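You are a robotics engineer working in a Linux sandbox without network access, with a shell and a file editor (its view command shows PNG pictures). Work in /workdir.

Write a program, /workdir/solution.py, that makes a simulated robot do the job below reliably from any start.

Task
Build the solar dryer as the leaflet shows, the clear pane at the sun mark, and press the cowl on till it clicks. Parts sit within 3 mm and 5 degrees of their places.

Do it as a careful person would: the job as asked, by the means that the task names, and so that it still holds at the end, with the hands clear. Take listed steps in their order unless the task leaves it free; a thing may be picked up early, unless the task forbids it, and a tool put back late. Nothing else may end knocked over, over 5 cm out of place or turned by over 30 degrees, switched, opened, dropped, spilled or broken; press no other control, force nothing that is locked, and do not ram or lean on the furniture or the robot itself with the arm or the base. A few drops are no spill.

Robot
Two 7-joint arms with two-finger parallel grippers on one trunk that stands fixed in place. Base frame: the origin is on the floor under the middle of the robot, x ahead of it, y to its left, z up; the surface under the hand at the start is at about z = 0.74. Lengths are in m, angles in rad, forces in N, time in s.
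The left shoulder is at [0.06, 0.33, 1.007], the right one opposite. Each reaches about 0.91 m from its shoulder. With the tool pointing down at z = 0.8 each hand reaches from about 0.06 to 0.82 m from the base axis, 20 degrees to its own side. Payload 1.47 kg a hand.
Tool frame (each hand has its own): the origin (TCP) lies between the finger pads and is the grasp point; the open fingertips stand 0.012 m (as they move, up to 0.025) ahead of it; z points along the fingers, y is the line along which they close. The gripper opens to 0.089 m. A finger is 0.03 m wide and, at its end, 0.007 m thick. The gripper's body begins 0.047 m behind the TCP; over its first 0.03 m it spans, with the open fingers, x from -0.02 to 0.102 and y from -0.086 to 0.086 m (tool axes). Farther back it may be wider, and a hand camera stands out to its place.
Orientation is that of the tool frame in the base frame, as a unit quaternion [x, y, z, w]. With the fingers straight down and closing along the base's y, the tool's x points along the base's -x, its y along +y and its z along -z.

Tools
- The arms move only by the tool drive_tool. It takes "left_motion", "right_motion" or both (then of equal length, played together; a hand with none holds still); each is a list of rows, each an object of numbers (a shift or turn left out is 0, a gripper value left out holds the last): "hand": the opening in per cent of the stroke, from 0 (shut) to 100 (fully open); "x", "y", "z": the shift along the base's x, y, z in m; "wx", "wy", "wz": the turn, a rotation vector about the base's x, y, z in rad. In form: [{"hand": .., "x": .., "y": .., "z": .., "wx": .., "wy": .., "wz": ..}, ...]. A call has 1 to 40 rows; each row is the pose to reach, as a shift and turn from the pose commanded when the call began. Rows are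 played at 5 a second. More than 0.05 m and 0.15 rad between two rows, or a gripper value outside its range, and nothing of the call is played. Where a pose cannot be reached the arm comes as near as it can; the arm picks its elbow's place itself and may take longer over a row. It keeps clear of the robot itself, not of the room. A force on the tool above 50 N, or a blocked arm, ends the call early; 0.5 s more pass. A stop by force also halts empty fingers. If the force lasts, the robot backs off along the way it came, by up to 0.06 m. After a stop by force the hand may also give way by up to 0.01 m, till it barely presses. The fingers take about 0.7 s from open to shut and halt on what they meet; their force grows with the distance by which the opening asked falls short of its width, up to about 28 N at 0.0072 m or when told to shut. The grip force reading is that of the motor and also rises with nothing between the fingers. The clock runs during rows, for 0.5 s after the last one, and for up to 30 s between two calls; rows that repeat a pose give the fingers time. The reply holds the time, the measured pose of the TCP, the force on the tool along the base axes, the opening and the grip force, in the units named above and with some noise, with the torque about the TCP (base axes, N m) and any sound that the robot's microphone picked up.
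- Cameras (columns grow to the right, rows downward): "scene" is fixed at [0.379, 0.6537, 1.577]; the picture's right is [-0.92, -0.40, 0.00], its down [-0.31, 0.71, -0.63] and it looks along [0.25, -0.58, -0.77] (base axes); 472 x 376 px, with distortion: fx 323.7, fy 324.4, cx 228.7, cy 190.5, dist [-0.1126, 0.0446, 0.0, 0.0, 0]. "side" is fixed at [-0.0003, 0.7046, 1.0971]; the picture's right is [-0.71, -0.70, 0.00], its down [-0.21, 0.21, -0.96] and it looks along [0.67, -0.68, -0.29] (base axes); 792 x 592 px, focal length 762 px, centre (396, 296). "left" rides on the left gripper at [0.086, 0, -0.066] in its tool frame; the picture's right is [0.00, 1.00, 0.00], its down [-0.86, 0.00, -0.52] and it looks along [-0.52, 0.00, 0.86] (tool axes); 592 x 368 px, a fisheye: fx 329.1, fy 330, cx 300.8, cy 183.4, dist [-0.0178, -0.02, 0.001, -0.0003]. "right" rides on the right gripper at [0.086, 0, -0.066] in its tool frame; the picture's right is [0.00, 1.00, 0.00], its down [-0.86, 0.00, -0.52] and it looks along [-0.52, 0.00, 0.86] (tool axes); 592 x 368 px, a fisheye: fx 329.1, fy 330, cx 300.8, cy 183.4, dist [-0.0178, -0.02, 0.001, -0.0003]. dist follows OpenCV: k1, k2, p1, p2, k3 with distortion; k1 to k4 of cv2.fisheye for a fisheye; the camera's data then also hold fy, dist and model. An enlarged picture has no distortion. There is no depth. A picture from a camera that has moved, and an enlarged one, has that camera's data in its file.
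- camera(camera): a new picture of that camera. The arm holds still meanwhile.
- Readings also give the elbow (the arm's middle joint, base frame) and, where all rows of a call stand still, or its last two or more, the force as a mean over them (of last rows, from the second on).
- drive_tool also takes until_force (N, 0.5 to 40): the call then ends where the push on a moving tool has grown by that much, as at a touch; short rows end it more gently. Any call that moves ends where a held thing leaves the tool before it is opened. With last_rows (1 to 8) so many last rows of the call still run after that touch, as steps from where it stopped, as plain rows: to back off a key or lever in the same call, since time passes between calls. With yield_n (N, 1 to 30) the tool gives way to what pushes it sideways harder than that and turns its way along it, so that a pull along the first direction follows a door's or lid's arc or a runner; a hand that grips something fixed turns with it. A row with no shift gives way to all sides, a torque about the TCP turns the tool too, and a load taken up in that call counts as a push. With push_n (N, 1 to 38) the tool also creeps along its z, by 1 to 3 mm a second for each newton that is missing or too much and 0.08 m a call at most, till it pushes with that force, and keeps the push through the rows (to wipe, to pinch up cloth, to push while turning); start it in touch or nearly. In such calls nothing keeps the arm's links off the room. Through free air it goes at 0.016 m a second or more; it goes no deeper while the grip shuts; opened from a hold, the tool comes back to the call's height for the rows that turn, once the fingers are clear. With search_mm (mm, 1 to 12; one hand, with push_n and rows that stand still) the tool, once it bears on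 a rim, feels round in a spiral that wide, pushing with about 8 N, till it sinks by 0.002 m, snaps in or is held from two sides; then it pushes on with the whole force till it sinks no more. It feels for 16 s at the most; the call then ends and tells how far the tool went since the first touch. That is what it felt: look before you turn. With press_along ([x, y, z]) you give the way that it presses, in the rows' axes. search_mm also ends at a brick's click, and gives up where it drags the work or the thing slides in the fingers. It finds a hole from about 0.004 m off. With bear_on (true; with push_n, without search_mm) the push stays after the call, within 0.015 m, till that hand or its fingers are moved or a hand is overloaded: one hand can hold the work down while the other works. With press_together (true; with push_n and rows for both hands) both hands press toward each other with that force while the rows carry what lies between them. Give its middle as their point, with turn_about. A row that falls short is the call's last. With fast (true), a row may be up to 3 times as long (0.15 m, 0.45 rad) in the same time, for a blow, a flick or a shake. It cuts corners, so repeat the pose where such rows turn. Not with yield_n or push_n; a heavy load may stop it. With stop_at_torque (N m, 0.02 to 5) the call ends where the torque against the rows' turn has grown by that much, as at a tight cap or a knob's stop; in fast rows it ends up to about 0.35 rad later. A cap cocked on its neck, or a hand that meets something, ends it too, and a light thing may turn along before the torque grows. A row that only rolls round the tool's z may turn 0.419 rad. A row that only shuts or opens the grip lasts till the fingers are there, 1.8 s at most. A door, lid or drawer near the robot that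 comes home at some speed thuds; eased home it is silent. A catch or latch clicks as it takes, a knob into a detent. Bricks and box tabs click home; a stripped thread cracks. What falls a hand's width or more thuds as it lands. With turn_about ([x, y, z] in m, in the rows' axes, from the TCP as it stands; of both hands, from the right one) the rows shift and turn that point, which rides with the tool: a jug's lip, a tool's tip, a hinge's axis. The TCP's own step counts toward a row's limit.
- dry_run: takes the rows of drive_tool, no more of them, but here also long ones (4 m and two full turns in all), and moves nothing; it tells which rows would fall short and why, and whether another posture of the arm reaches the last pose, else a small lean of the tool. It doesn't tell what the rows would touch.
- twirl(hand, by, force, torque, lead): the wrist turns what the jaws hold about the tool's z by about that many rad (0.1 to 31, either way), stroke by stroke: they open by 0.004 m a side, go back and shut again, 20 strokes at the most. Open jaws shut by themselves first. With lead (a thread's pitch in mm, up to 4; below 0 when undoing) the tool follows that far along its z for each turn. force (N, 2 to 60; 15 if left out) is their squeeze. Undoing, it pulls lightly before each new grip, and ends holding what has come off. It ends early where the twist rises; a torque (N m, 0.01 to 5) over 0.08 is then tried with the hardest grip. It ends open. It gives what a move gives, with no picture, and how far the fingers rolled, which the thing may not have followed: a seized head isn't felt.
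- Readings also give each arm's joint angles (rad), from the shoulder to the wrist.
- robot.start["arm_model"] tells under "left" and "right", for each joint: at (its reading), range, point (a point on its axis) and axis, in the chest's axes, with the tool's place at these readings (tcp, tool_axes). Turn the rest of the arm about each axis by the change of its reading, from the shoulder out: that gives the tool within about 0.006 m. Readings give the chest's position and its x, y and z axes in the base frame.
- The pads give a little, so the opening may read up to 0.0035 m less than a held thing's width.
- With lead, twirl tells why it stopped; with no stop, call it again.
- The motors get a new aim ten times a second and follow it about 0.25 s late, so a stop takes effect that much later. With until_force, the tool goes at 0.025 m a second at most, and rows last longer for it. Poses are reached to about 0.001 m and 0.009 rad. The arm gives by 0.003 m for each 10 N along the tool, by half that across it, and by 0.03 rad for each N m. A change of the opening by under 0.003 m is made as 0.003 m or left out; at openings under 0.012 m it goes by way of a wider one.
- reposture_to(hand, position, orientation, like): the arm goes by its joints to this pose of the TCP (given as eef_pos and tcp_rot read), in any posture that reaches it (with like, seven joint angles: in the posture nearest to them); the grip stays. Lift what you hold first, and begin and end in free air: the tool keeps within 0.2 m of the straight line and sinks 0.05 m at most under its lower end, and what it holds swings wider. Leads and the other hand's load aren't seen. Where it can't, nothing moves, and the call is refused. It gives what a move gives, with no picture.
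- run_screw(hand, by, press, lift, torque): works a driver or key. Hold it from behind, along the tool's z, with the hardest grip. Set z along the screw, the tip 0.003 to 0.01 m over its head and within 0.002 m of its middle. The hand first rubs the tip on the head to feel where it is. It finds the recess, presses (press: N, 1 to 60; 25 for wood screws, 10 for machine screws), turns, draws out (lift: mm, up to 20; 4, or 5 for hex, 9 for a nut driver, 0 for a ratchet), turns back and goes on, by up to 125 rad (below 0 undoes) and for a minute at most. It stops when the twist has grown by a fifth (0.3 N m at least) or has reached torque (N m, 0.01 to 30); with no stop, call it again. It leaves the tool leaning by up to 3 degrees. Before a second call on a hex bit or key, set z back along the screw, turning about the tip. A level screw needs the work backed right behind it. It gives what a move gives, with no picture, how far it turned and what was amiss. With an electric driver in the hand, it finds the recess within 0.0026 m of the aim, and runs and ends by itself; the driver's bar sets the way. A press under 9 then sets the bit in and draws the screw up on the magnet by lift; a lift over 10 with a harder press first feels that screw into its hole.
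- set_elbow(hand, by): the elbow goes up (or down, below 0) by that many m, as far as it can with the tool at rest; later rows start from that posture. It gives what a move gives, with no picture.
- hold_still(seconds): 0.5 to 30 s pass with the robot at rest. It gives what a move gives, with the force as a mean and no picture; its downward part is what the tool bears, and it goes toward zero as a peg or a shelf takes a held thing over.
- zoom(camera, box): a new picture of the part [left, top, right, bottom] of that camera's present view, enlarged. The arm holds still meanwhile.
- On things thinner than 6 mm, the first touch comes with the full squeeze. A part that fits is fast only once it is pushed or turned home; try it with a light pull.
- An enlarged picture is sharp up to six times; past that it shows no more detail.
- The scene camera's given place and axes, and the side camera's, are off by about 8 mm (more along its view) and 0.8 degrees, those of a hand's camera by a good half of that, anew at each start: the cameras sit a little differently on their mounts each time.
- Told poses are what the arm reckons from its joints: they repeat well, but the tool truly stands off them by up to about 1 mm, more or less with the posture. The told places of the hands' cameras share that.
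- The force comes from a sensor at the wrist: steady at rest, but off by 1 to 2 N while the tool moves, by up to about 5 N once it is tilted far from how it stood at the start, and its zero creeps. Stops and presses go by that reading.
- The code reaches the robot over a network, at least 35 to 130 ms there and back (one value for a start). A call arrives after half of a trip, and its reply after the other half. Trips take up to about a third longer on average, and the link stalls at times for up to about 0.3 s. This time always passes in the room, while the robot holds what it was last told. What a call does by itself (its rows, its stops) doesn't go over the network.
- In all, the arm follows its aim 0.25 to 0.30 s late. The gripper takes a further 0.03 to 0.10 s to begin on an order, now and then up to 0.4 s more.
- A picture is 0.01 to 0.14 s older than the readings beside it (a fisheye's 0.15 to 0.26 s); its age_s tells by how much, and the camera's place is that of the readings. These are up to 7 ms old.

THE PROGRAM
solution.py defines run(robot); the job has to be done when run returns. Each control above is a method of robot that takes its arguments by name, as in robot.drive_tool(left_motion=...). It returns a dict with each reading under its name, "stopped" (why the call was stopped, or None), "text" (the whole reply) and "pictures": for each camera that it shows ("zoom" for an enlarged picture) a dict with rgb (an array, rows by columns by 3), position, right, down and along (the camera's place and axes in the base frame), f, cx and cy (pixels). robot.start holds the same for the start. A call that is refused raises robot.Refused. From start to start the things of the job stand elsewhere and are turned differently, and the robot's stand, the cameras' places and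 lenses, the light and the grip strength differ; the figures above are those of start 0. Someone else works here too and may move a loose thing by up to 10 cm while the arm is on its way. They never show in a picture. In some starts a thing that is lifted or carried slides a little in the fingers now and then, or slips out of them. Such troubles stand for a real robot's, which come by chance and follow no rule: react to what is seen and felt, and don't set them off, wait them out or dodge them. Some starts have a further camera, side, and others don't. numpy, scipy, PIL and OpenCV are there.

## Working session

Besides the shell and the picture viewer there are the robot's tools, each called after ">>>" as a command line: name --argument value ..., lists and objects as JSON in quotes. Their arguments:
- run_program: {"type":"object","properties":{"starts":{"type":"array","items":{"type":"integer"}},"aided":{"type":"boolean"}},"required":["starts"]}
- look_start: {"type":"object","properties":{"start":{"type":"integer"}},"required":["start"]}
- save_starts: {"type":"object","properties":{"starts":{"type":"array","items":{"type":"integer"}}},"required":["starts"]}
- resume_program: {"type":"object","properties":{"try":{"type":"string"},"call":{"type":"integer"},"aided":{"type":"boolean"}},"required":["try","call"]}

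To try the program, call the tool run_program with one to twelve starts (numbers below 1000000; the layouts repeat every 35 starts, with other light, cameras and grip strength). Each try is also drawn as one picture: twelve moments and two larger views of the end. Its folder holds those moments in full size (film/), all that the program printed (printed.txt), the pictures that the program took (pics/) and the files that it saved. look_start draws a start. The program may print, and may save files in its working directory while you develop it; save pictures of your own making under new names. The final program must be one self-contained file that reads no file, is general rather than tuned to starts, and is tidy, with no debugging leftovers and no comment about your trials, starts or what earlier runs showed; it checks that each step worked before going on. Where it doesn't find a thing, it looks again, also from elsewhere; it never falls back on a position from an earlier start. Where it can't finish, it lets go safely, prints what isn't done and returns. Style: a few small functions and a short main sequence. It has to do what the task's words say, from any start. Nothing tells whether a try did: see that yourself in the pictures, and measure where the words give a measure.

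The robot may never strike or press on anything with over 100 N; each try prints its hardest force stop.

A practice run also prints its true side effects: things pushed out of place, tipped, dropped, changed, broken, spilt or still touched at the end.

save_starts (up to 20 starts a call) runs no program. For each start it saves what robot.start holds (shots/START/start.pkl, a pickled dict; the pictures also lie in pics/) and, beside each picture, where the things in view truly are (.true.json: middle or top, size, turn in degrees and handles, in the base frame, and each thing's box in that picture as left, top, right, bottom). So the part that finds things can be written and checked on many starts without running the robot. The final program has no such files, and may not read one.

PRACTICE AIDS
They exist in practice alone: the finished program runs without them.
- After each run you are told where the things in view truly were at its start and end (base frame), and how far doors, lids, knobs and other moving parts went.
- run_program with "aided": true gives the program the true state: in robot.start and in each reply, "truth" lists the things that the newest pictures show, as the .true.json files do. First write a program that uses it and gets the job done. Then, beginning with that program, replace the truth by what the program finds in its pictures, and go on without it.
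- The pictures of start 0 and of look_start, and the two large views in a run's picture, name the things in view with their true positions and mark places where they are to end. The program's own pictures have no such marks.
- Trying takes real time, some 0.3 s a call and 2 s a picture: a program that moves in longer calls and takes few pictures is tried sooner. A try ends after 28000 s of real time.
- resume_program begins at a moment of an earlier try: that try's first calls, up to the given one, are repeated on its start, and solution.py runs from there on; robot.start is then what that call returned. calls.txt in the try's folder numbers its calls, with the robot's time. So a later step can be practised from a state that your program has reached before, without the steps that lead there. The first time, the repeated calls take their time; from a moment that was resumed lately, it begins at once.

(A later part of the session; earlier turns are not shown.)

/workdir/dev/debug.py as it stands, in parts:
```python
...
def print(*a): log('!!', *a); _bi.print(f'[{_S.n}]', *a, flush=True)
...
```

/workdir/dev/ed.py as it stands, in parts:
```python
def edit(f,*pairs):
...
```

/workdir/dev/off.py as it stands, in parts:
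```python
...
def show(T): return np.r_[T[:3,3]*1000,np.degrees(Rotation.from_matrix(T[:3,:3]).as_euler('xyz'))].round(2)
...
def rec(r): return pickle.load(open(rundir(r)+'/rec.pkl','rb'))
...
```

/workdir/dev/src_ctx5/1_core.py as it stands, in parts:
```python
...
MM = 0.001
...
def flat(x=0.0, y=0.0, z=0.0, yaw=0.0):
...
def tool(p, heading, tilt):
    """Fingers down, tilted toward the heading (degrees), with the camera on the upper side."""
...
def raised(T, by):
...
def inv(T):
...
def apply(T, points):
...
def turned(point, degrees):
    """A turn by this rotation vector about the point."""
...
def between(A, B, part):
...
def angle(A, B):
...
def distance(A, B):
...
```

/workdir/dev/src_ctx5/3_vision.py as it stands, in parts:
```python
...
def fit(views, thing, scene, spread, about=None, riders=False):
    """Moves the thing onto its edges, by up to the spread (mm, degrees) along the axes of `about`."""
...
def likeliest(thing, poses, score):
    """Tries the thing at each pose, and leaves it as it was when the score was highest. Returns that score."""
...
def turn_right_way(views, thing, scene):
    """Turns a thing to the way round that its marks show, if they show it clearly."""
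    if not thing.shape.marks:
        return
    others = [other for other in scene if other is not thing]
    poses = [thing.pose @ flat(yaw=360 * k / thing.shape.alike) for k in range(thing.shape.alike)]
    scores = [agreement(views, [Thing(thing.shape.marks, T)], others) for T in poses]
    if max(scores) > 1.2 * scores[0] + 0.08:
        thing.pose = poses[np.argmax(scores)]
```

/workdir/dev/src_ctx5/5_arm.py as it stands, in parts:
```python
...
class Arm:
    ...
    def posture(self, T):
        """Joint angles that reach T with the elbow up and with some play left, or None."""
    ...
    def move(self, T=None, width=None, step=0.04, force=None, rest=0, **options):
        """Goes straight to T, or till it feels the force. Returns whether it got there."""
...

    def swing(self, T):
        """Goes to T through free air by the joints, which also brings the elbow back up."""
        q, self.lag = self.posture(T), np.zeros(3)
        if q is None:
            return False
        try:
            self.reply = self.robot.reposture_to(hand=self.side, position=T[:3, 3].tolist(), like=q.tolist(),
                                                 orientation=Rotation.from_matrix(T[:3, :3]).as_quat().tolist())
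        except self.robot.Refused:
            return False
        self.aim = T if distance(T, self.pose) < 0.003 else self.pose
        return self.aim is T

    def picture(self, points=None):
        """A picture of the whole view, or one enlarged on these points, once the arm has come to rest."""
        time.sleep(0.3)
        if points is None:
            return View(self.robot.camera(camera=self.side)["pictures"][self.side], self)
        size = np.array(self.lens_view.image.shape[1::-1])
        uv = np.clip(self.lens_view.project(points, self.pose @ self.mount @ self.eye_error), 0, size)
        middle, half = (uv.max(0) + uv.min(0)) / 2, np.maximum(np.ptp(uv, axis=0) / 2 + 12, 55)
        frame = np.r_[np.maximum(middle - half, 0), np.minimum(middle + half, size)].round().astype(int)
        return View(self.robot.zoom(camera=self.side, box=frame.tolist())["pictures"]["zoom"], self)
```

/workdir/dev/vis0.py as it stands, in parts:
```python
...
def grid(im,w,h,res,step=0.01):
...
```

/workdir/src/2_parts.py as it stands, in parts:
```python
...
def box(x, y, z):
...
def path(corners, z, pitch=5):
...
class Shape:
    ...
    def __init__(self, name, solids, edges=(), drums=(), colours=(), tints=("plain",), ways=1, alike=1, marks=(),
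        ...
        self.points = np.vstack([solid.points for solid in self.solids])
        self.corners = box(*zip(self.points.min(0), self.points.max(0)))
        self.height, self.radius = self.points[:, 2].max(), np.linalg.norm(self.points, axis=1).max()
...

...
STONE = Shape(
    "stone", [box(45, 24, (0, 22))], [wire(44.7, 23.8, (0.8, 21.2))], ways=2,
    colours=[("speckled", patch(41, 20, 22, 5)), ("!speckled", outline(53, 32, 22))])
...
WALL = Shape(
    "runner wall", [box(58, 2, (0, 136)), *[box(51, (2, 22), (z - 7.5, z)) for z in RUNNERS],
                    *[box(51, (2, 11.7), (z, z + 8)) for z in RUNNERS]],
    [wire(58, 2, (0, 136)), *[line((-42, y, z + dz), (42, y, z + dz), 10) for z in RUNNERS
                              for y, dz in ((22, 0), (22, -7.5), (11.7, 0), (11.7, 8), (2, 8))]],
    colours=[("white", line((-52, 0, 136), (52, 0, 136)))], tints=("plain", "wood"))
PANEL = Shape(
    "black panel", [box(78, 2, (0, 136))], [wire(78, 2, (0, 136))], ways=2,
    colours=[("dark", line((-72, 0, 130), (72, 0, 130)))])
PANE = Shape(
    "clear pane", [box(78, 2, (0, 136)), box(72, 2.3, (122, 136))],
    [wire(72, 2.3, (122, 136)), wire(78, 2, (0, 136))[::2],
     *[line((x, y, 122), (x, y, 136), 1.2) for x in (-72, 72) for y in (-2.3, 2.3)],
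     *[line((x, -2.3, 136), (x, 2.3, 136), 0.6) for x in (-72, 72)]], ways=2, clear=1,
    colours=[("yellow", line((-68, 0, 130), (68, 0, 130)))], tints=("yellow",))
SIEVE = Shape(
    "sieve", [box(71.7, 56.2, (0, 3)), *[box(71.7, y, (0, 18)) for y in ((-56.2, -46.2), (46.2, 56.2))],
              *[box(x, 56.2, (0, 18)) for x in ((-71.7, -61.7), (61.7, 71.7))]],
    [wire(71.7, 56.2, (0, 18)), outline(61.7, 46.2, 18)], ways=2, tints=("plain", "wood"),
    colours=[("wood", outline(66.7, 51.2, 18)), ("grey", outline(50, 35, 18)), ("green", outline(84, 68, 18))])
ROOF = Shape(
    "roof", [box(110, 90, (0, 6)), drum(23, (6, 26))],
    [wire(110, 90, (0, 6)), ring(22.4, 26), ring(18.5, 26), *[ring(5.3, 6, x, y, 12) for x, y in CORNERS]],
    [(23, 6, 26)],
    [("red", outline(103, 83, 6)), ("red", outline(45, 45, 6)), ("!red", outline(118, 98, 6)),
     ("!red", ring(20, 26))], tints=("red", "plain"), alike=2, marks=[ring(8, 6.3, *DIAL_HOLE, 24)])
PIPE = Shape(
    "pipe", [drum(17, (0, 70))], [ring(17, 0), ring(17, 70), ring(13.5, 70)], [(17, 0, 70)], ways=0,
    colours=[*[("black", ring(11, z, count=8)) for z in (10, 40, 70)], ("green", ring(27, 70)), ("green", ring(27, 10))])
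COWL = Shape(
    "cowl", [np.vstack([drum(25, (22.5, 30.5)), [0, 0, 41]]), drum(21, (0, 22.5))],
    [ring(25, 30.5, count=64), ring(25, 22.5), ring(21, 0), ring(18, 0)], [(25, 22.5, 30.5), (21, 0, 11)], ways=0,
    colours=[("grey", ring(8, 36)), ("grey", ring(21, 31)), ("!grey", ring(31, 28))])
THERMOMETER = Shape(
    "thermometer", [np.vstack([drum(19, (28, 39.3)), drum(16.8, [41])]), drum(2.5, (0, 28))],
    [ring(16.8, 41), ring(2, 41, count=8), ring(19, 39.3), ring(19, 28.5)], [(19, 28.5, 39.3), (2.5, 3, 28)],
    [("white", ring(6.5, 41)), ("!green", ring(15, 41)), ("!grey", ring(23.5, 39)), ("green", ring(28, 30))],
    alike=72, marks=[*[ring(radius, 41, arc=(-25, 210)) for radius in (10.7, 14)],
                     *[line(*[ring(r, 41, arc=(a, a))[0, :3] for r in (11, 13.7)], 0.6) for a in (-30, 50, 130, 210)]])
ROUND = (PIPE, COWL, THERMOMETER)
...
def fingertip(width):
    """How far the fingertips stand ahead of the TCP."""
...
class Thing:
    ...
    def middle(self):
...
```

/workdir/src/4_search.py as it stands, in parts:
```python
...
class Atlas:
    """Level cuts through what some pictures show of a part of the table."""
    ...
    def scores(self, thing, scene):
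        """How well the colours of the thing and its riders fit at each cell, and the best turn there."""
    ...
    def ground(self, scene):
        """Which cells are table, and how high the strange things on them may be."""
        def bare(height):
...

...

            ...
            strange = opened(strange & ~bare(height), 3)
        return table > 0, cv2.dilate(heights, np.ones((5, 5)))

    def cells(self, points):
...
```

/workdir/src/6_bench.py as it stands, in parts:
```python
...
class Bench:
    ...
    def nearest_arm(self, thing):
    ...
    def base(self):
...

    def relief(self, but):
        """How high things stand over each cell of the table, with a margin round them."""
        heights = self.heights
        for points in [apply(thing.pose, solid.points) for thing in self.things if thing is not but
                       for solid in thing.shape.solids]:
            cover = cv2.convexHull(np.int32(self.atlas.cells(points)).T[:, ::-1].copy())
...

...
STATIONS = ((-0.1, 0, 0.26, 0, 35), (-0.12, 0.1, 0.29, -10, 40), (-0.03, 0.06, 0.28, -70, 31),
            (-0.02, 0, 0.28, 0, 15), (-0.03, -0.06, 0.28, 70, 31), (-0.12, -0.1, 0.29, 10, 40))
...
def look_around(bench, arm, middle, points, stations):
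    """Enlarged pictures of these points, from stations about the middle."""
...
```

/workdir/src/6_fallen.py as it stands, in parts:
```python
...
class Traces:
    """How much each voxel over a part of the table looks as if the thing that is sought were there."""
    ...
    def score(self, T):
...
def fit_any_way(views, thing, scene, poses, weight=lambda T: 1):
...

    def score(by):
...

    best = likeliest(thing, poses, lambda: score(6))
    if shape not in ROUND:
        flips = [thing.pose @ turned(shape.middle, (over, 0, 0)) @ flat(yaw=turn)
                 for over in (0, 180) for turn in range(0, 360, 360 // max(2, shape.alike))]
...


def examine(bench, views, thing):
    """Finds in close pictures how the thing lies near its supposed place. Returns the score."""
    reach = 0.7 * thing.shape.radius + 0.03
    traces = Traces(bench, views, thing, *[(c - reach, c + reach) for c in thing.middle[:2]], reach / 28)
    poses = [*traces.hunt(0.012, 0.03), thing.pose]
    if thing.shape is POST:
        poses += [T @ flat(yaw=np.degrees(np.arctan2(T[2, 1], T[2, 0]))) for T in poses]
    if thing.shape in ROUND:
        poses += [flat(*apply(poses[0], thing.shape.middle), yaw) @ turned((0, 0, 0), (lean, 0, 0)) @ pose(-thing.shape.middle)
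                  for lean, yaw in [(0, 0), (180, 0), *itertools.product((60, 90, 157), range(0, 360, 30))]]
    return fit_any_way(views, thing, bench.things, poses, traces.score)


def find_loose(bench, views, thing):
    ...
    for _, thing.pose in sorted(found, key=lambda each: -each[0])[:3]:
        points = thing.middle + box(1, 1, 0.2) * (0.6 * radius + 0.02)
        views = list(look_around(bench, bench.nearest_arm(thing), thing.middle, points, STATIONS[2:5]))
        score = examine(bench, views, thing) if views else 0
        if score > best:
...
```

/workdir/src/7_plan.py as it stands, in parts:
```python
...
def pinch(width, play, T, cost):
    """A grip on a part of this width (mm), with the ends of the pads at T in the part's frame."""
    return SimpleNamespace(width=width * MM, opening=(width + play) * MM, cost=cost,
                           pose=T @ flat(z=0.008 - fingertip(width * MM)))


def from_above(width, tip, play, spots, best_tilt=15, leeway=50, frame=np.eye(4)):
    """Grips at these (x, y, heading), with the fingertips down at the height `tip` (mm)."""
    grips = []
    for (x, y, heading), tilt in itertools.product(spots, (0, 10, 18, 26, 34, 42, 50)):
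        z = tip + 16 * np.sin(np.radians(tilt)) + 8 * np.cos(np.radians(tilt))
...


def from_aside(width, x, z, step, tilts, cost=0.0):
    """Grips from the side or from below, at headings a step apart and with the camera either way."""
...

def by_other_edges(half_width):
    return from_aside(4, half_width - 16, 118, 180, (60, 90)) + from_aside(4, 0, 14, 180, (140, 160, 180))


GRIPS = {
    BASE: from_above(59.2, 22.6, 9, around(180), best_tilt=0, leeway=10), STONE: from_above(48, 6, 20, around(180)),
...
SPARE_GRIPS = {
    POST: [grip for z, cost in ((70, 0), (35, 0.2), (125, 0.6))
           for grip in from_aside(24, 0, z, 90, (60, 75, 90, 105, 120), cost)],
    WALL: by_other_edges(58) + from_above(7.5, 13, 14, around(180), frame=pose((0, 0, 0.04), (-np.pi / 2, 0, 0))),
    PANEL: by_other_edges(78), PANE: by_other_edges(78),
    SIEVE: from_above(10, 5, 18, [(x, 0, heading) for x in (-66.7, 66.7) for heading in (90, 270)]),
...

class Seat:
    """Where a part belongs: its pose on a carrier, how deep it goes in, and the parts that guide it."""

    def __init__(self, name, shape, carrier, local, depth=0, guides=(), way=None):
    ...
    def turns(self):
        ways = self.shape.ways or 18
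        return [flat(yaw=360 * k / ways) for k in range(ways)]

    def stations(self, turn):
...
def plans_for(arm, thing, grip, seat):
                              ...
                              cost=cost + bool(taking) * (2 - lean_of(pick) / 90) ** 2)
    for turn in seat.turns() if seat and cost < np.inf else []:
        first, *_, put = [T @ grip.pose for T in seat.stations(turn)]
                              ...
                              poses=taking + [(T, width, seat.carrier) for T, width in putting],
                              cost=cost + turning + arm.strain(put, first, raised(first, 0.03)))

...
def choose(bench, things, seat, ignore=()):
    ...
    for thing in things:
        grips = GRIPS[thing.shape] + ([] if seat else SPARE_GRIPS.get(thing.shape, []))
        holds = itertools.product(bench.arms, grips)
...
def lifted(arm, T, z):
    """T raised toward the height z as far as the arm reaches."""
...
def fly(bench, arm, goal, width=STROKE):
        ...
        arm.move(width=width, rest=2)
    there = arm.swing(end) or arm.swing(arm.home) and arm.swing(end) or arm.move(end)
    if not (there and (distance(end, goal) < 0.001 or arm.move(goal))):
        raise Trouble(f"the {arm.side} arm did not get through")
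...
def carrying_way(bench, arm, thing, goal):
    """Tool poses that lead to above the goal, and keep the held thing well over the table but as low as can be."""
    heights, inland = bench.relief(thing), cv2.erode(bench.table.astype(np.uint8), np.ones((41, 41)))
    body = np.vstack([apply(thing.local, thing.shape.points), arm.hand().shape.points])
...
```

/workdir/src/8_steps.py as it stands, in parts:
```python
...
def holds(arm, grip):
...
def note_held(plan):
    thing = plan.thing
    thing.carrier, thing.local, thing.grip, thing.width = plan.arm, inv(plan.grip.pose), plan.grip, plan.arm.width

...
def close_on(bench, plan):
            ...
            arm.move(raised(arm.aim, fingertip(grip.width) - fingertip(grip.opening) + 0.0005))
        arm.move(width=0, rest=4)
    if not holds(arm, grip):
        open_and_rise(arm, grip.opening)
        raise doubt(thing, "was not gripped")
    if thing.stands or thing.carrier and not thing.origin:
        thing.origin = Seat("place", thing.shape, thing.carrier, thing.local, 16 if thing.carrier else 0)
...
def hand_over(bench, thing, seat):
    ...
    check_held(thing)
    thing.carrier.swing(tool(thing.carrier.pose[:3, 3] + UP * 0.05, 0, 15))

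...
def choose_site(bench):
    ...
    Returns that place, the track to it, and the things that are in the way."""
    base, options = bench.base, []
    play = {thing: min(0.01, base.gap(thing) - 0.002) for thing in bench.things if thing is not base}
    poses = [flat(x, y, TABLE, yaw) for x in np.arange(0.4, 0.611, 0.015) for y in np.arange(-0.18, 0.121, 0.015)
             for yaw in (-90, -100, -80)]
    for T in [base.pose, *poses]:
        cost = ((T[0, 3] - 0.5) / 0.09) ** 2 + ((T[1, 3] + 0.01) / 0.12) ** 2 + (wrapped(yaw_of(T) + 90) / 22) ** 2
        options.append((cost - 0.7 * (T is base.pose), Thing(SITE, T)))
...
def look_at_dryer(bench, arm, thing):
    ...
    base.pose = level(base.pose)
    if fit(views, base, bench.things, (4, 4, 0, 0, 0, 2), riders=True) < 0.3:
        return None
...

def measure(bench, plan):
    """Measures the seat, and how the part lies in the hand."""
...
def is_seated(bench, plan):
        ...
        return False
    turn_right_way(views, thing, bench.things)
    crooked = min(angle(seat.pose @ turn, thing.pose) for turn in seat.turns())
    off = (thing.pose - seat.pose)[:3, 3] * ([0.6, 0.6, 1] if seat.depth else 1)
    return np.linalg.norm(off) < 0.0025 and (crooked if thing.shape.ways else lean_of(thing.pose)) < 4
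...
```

```bash
cd /workdir && python - <<'E'
import sys; sys.path.insert(0,'dev')
from ed import *
# dial
edit('3_vision.py','''    if max(scores) > 1.2 * scores[0] + 0.08:
''','''    margin = 0.04 if thing.shape is THERMOMETER and np.ptp(scores) > 0.15 else 0.2 * scores[0] + 0.08
    if max(scores) > scores[0] + margin:
''')
edit('2_parts.py','[(19, 28.5, 39.3), (2.5, 3, 28)]','[(19, 28.5, 39.3), (2.2, 4, 28), (2.2, 5, 27)]')
# finder
between('6_fallen.py','    if shape not in ROUND:\n        flips','    turn_right_way(views','''    flips = [thing.pose @ turned(shape.middle, (over, 0, 0)) @ flat(yaw=turn) for over in (0, 180)
             for turn in range(0, 360, 360 if shape in ROUND else 360 // max(2, shape.alike))]
    best = likeliest(thing, flips, lambda: score(3))
''')
edit('6_fallen.py','''    if thing.shape in ROUND:
        poses += [flat(*apply(poses[0], thing.shape.middle), yaw) @ turned((0, 0, 0), (lean, 0, 0)) @ pose(-thing.shape.middle)
                  for lean, yaw in [(0, 0), (180, 0), *itertools.product((60, 90, 157), range(0, 360, 30))]]
''','''    if thing.shape is PANE:
        poses += [poses[0] @ turned(PANE.bulk, (roll, 0, 0)) for roll in range(12, 360, 12)]
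    if thing.shape in ROUND:
        poses += [flat(*apply(poses[0], middle), yaw) @ pose(w=(np.radians(lean), 0, 0)) @ pose(-middle)
                  for lean, yaw in [(0, 0), (180, 0), *itertools.product((60, 90, 157), range(0, 360, 30))]]
''','''    reach = 0.7 * thing.shape.radius + 0.03
    traces = Traces(bench, views, thing, *[(c - reach, c + reach) for c in thing.middle[:2]], reach / 28)
''','''    reach, middle = thing.shape.extent + 0.035, thing.shape.middle
    around = [(c - reach, c + reach) for c in apply(thing.pose, thing.shape.bulk)[:2]]
    traces = Traces(bench, views, thing, *around, min(reach / 28, 0.005))
''','''        points = thing.middle + box(1, 1, 0.2) * (0.6 * radius + 0.02)
        views = list(look_around(bench, bench.nearest_arm(thing), thing.middle, points, STATIONS[2:5]))
''','''        bulk = apply(thing.pose, thing.shape.bulk)
        points = bulk + box(1, 1, 0.2) * (thing.shape.extent + 0.015)
        views = list(look_around(bench, bench.nearest_arm(thing), bulk, points, STATIONS[2:5]))
''')
edit('1_core.py','''        self.corners = box(''','''        self.bulk = np.mean(solids[clear], axis=0) * MM if clear < len(solids) else self.middle
        self.extent = np.linalg.norm(self.points - self.bulk, axis=1).max()
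        self.corners = box(''')
edit('1_core.py',' * MM if clear < len(solids) else self.middle',' * MM')
# table's near edge
edit('4_search.py','''        return table > 0, cv2.dilate(heights, np.ones((5, 5)))''','''        before = np.cumsum(cv2.dilate(table, np.ones((5, 5))), axis=0) == 0
        return table > 0, cv2.dilate(heights, np.ones((5, 5))) - np.float32(0.2) * (before & table.any(0))''',
'"""Which cells are table, and how high the strange things on them may be."""','"""Which cells are table, and how high the strange things on them may be: below zero before its near edge."""')
edit('6_bench.py','''    def relief(self, but):
        """How high things stand over each cell of the table, with a margin round them."""
        heights = self.heights
        for points in [apply(thing.pose, solid.points) for thing in self.things if thing is not but
''','''    def near_edge(self, y):
        """Where the table begins."""
        column = self.atlas.cells(np.array([0, y]))[1]
        return self.atlas.grid[self.table[:, column].argmax(), column, 0]

    def relief(self, ignore):
        """How high things stand over each cell of the table, with a margin round them."""
        heights = np.maximum(self.heights, 0)
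        for points in [apply(thing.pose, solid.points) for thing in self.things if thing not in ignore
''')
edit('7_plan.py','bench.relief(thing)','bench.relief([thing])')
# grips
edit('7_plan.py','''    return SimpleNamespace(width=width * MM, opening=(width + play) * MM, cost=cost,
                           pose=T @ flat(z=0.008 - fingertip(width * MM)))
''','''    T = T @ flat(z=0.008 - fingertip(width * MM))
    return SimpleNamespace(width=width * MM, opening=(width + play) * MM, cost=cost, pose=T, held=T)
''')
between('7_plan.py','def by_other_edges','GRIPS = {','''def by_edges(frame, x, y, width, skews, middles=(0, 90, 180, 270)):
    """Grips on the faces of a slab with these half sizes, at the ends of its edges and at some of their middles.

    A skewed grip gets a finger under an edge that lies low; the slab swings into line as it is lifted."""
    grips = []
    for heading, end, skew, roll in itertools.product(range(0, 360, 90), (-1, 0, 1), np.radians(skews), (0, 180)):
        (across, along), depth = (y, x) if heading % 180 else (x, y), 13 if skew else 25
        edge = frame @ flat(yaw=heading) @ flat(-across * MM, end * (along - 17) * MM)
        inward = pose(w=[np.radians(120) / np.sqrt(3)] * 3) @ flat(z=(depth - 8) * MM, yaw=roll)
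        gap, side = (width + depth * np.sin(abs(skew))) / np.cos(skew), np.sign(skew) * MM / 2
        skewed = pinch(gap, 0, edge @ pose((0, 0, -side * width), (0, skew, 0)) @ flat(z=side * gap) @ inward, 0)
        grip = pinch(width, gap - width + 7 if skew else 20, edge @ inward, 0.2 * abs(end) + 0.8 * bool(skew))
        grips += [SimpleNamespace(**vars(grip) | {"pose": skewed.pose})] * (end != 0 or heading in middles)
    return grips


UPRIGHT = pose((0, 0, 0.068), (np.pi / 2, 0, 0))
SLABS = {WALL: (UPRIGHT, 58, 68, 4), PANEL: (UPRIGHT, 78, 68, 4), PANE: (UPRIGHT, 78, 68, 4.3),
         SIEVE: (flat(z=0.009), 71.7, 56.2, 18), ROOF: (flat(z=0.003), 110, 90, 6), STONE: (flat(z=0.011), 45, 24, 22)}
''')
edit('7_plan.py','''def by_edges(frame, x, y, width, skews, middles=(0, 90, 180, 270)):
    """Grips on the faces of a slab with these half sizes, at the ends of its edges and at some of their middles.
''','''def by_edges(shape, skews):
    """Grips on the faces of a slab, at the middles and the ends of its edges.
''','''    grips = []
    for heading, end, skew, roll''','''    (frame, x, y, width), grips = SLABS[shape], []
    for heading, end, skew, roll''','* (end != 0 or heading in middles)','* bool(end or heading % 180 or shape is not WALL)')
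between('7_plan.py','    WALL: by_other_edges(58)','\n\nclass Seat','''    WALL: from_above(7.5, 13, 14, around(180), frame=pose((0, 0, 0.04), (-np.pi / 2, 0, 0))) + by_edges(WALL, [0]),
    SIEVE: from_above(10, 5, 18, [(x, 0, heading) for x in (-66.7, 66.7) for heading in (90, 270)]) + by_edges(SIEVE, [0]),
    PIPE: from_aside(34, 0, 12, 18, (75, 90, 110, 135)), COWL: from_aside(42, 0, 4, 18, (90, 115, 140, 165)),
    THERMOMETER: from_aside(5, 0, 6, 18, (90, 120, 145, 170)) + from_aside(38, 0, 34.5, 18, (70, 90), 0.4),
    **{shape: by_edges(shape, [0]) for shape in (PANEL, PANE, ROOF, STONE)}}
SCOOPS = {shape: by_edges(shape, (-38, -20, 20, 38)) for shape in SLABS}
''')
edit('7_plan.py','''([] if seat else SPARE_GRIPS.get(thing.shape, []))''','''([] if seat else SPARE_GRIPS.get(thing.shape, []) + SCOOPS.get(thing.shape, []))''',
'''        ways = self.shape.ways or 18
        return [flat(yaw=360 * k / ways) for k in range(ways)]
''','''        """The turns that the part may go in with, and their costs. A dial can still be set right afterwards."""
        ways = self.shape.ways or 18
        makeshifts = [(flat(yaw=yaw), 1.5 + abs(yaw) / 180) for yaw in range(-165, 180, 30)]
        return [(flat(yaw=360 * k / ways), 0) for k in range(ways)] + makeshifts * (self.shape is THERMOMETER)
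''','for turn in seat.turns() if seat','for turn, amiss in seat.turns() if seat','cost=cost + turning + arm','cost=cost + amiss + turning + arm')
edit('8_steps.py','''    turn_right_way(views, thing, bench.things)
    crooked = min(angle(seat.pose @ turn, thing.pose) for turn in seat.turns())
''','''    if thing.shape not in ROUND:
        turn_right_way(views, thing, bench.things)
    crooked = min(angle(seat.pose @ turn, thing.pose) for turn, amiss in seat.turns() if not amiss)
''','plan.arm, inv(plan.grip.pose), plan.grip','plan.arm, inv(plan.grip.held), plan.grip',
'''        arm.move(width=0, rest=4)
    if not holds(arm, grip):
''','''        arm.move(width=0, rest=4)
        if not np.allclose(grip.pose, grip.held):
            arm.move(raised(arm.aim, 0.11), step=0.005, force=20)
    if not holds(arm, grip):
''')
between('8_steps.py','    if fit(views, base, bench.things, (4, 4, 0, 0, 0, 2)','def measure','''    there = fit(views, base, bench.things, (4, 4, 0, 0, 0, 2), riders=True) > 0.3
    for view in views:
        before = base.pose
        aligned = fit([view], base, bench.things, (3, 3, 3, 0.4, 0.4, 0.4), riders=True) > 0.36
        if aligned and view.arm is not arm:
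            view.told = before @ inv(base.pose) @ view.told
        if not aligned or view.arm is not arm:
            base.pose = before
        there = there or aligned
    return views if there else None


''')
edit('8_steps.py','''    base, options = bench.base, []
''','''    base, options, best_x = bench.base, [], np.clip(bench.near_edge(0) + 0.18, 0.5, 0.57)
''','(T[0, 3] - 0.5) / 0.09','(T[0, 3] - best_x) / 0.09','np.arange(0.4, 0.611, 0.015)','np.arange(0.4, 0.626, 0.015)')
# swing
between('5_arm.py','    def swing(self, T):','    def picture','''    def reposture(self, T):
        q, self.lag = self.posture(T), np.zeros(3)
        if q is None:
            return False
        try:
            self.reply = self.robot.reposture_to(hand=self.side, position=T[:3, 3].tolist(), like=q.tolist(),
                                                 orientation=Rotation.from_matrix(T[:3, :3]).as_quat().tolist())
        except self.robot.Refused:
            return False
        self.aim = T if distance(T, self.pose) < 0.003 else self.pose
        return self.aim is T

    def swing(self, T):
        """Goes to T through free air, by the joints if it can, which also brings the elbow back up."""
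        return self.reposture(T) or self.reposture(self.home) and self.reposture(T) or self.move(T)

''')
edit('7_plan.py','''    there = arm.swing(end) or arm.swing(arm.home) and arm.swing(end) or arm.move(end)
    if not (there and (''','''    if not (arm.swing(end) and (''')
edit('8_steps.py','thing.carrier.swing(tool(thing.carrier.pose','thing.carrier.reposture(tool(thing.carrier.pose')
E
python - <<'E'
exec(open('/workdir/dev/off.py').read())
for g in SCOOPS[PANEL][:10]+SPARE_GRIPS[PANEL][:3]: print(show(g.pose),show(g.held),round(g.opening*1000,1),g.cost)
print({k.name:len(v) for k,v in SCOOPS.items()})
for r in ['021_start19','021_start4','021_start16','021_start13']:
    t,h=rec(r)['ground']; a=Atlas([]); print(r,[round(float(a.grid[t[:,j].argmax(),j,0]),3) for j in a.cells(np.array([[0,y] for y in (-.6,-.4,-.2,0,.2,.4,.6)]))[1]])
E
```

```text
Traceback (most recent call last):
  File "<stdin>", line 33, in <module>
  File "/workdir/dev/ed.py", line 5, in edit
    assert s.count(a)==1,(f,s.count(a),a)
           ^^^^^^^^^^^^^
AssertionError: ('/workdir/src/1_core.py', 0, '        self.corners = box(')
Traceback (most recent call last):
  File "<stdin>", line 2, in <module>
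NameError: name 'SCOOPS' is not defined
```

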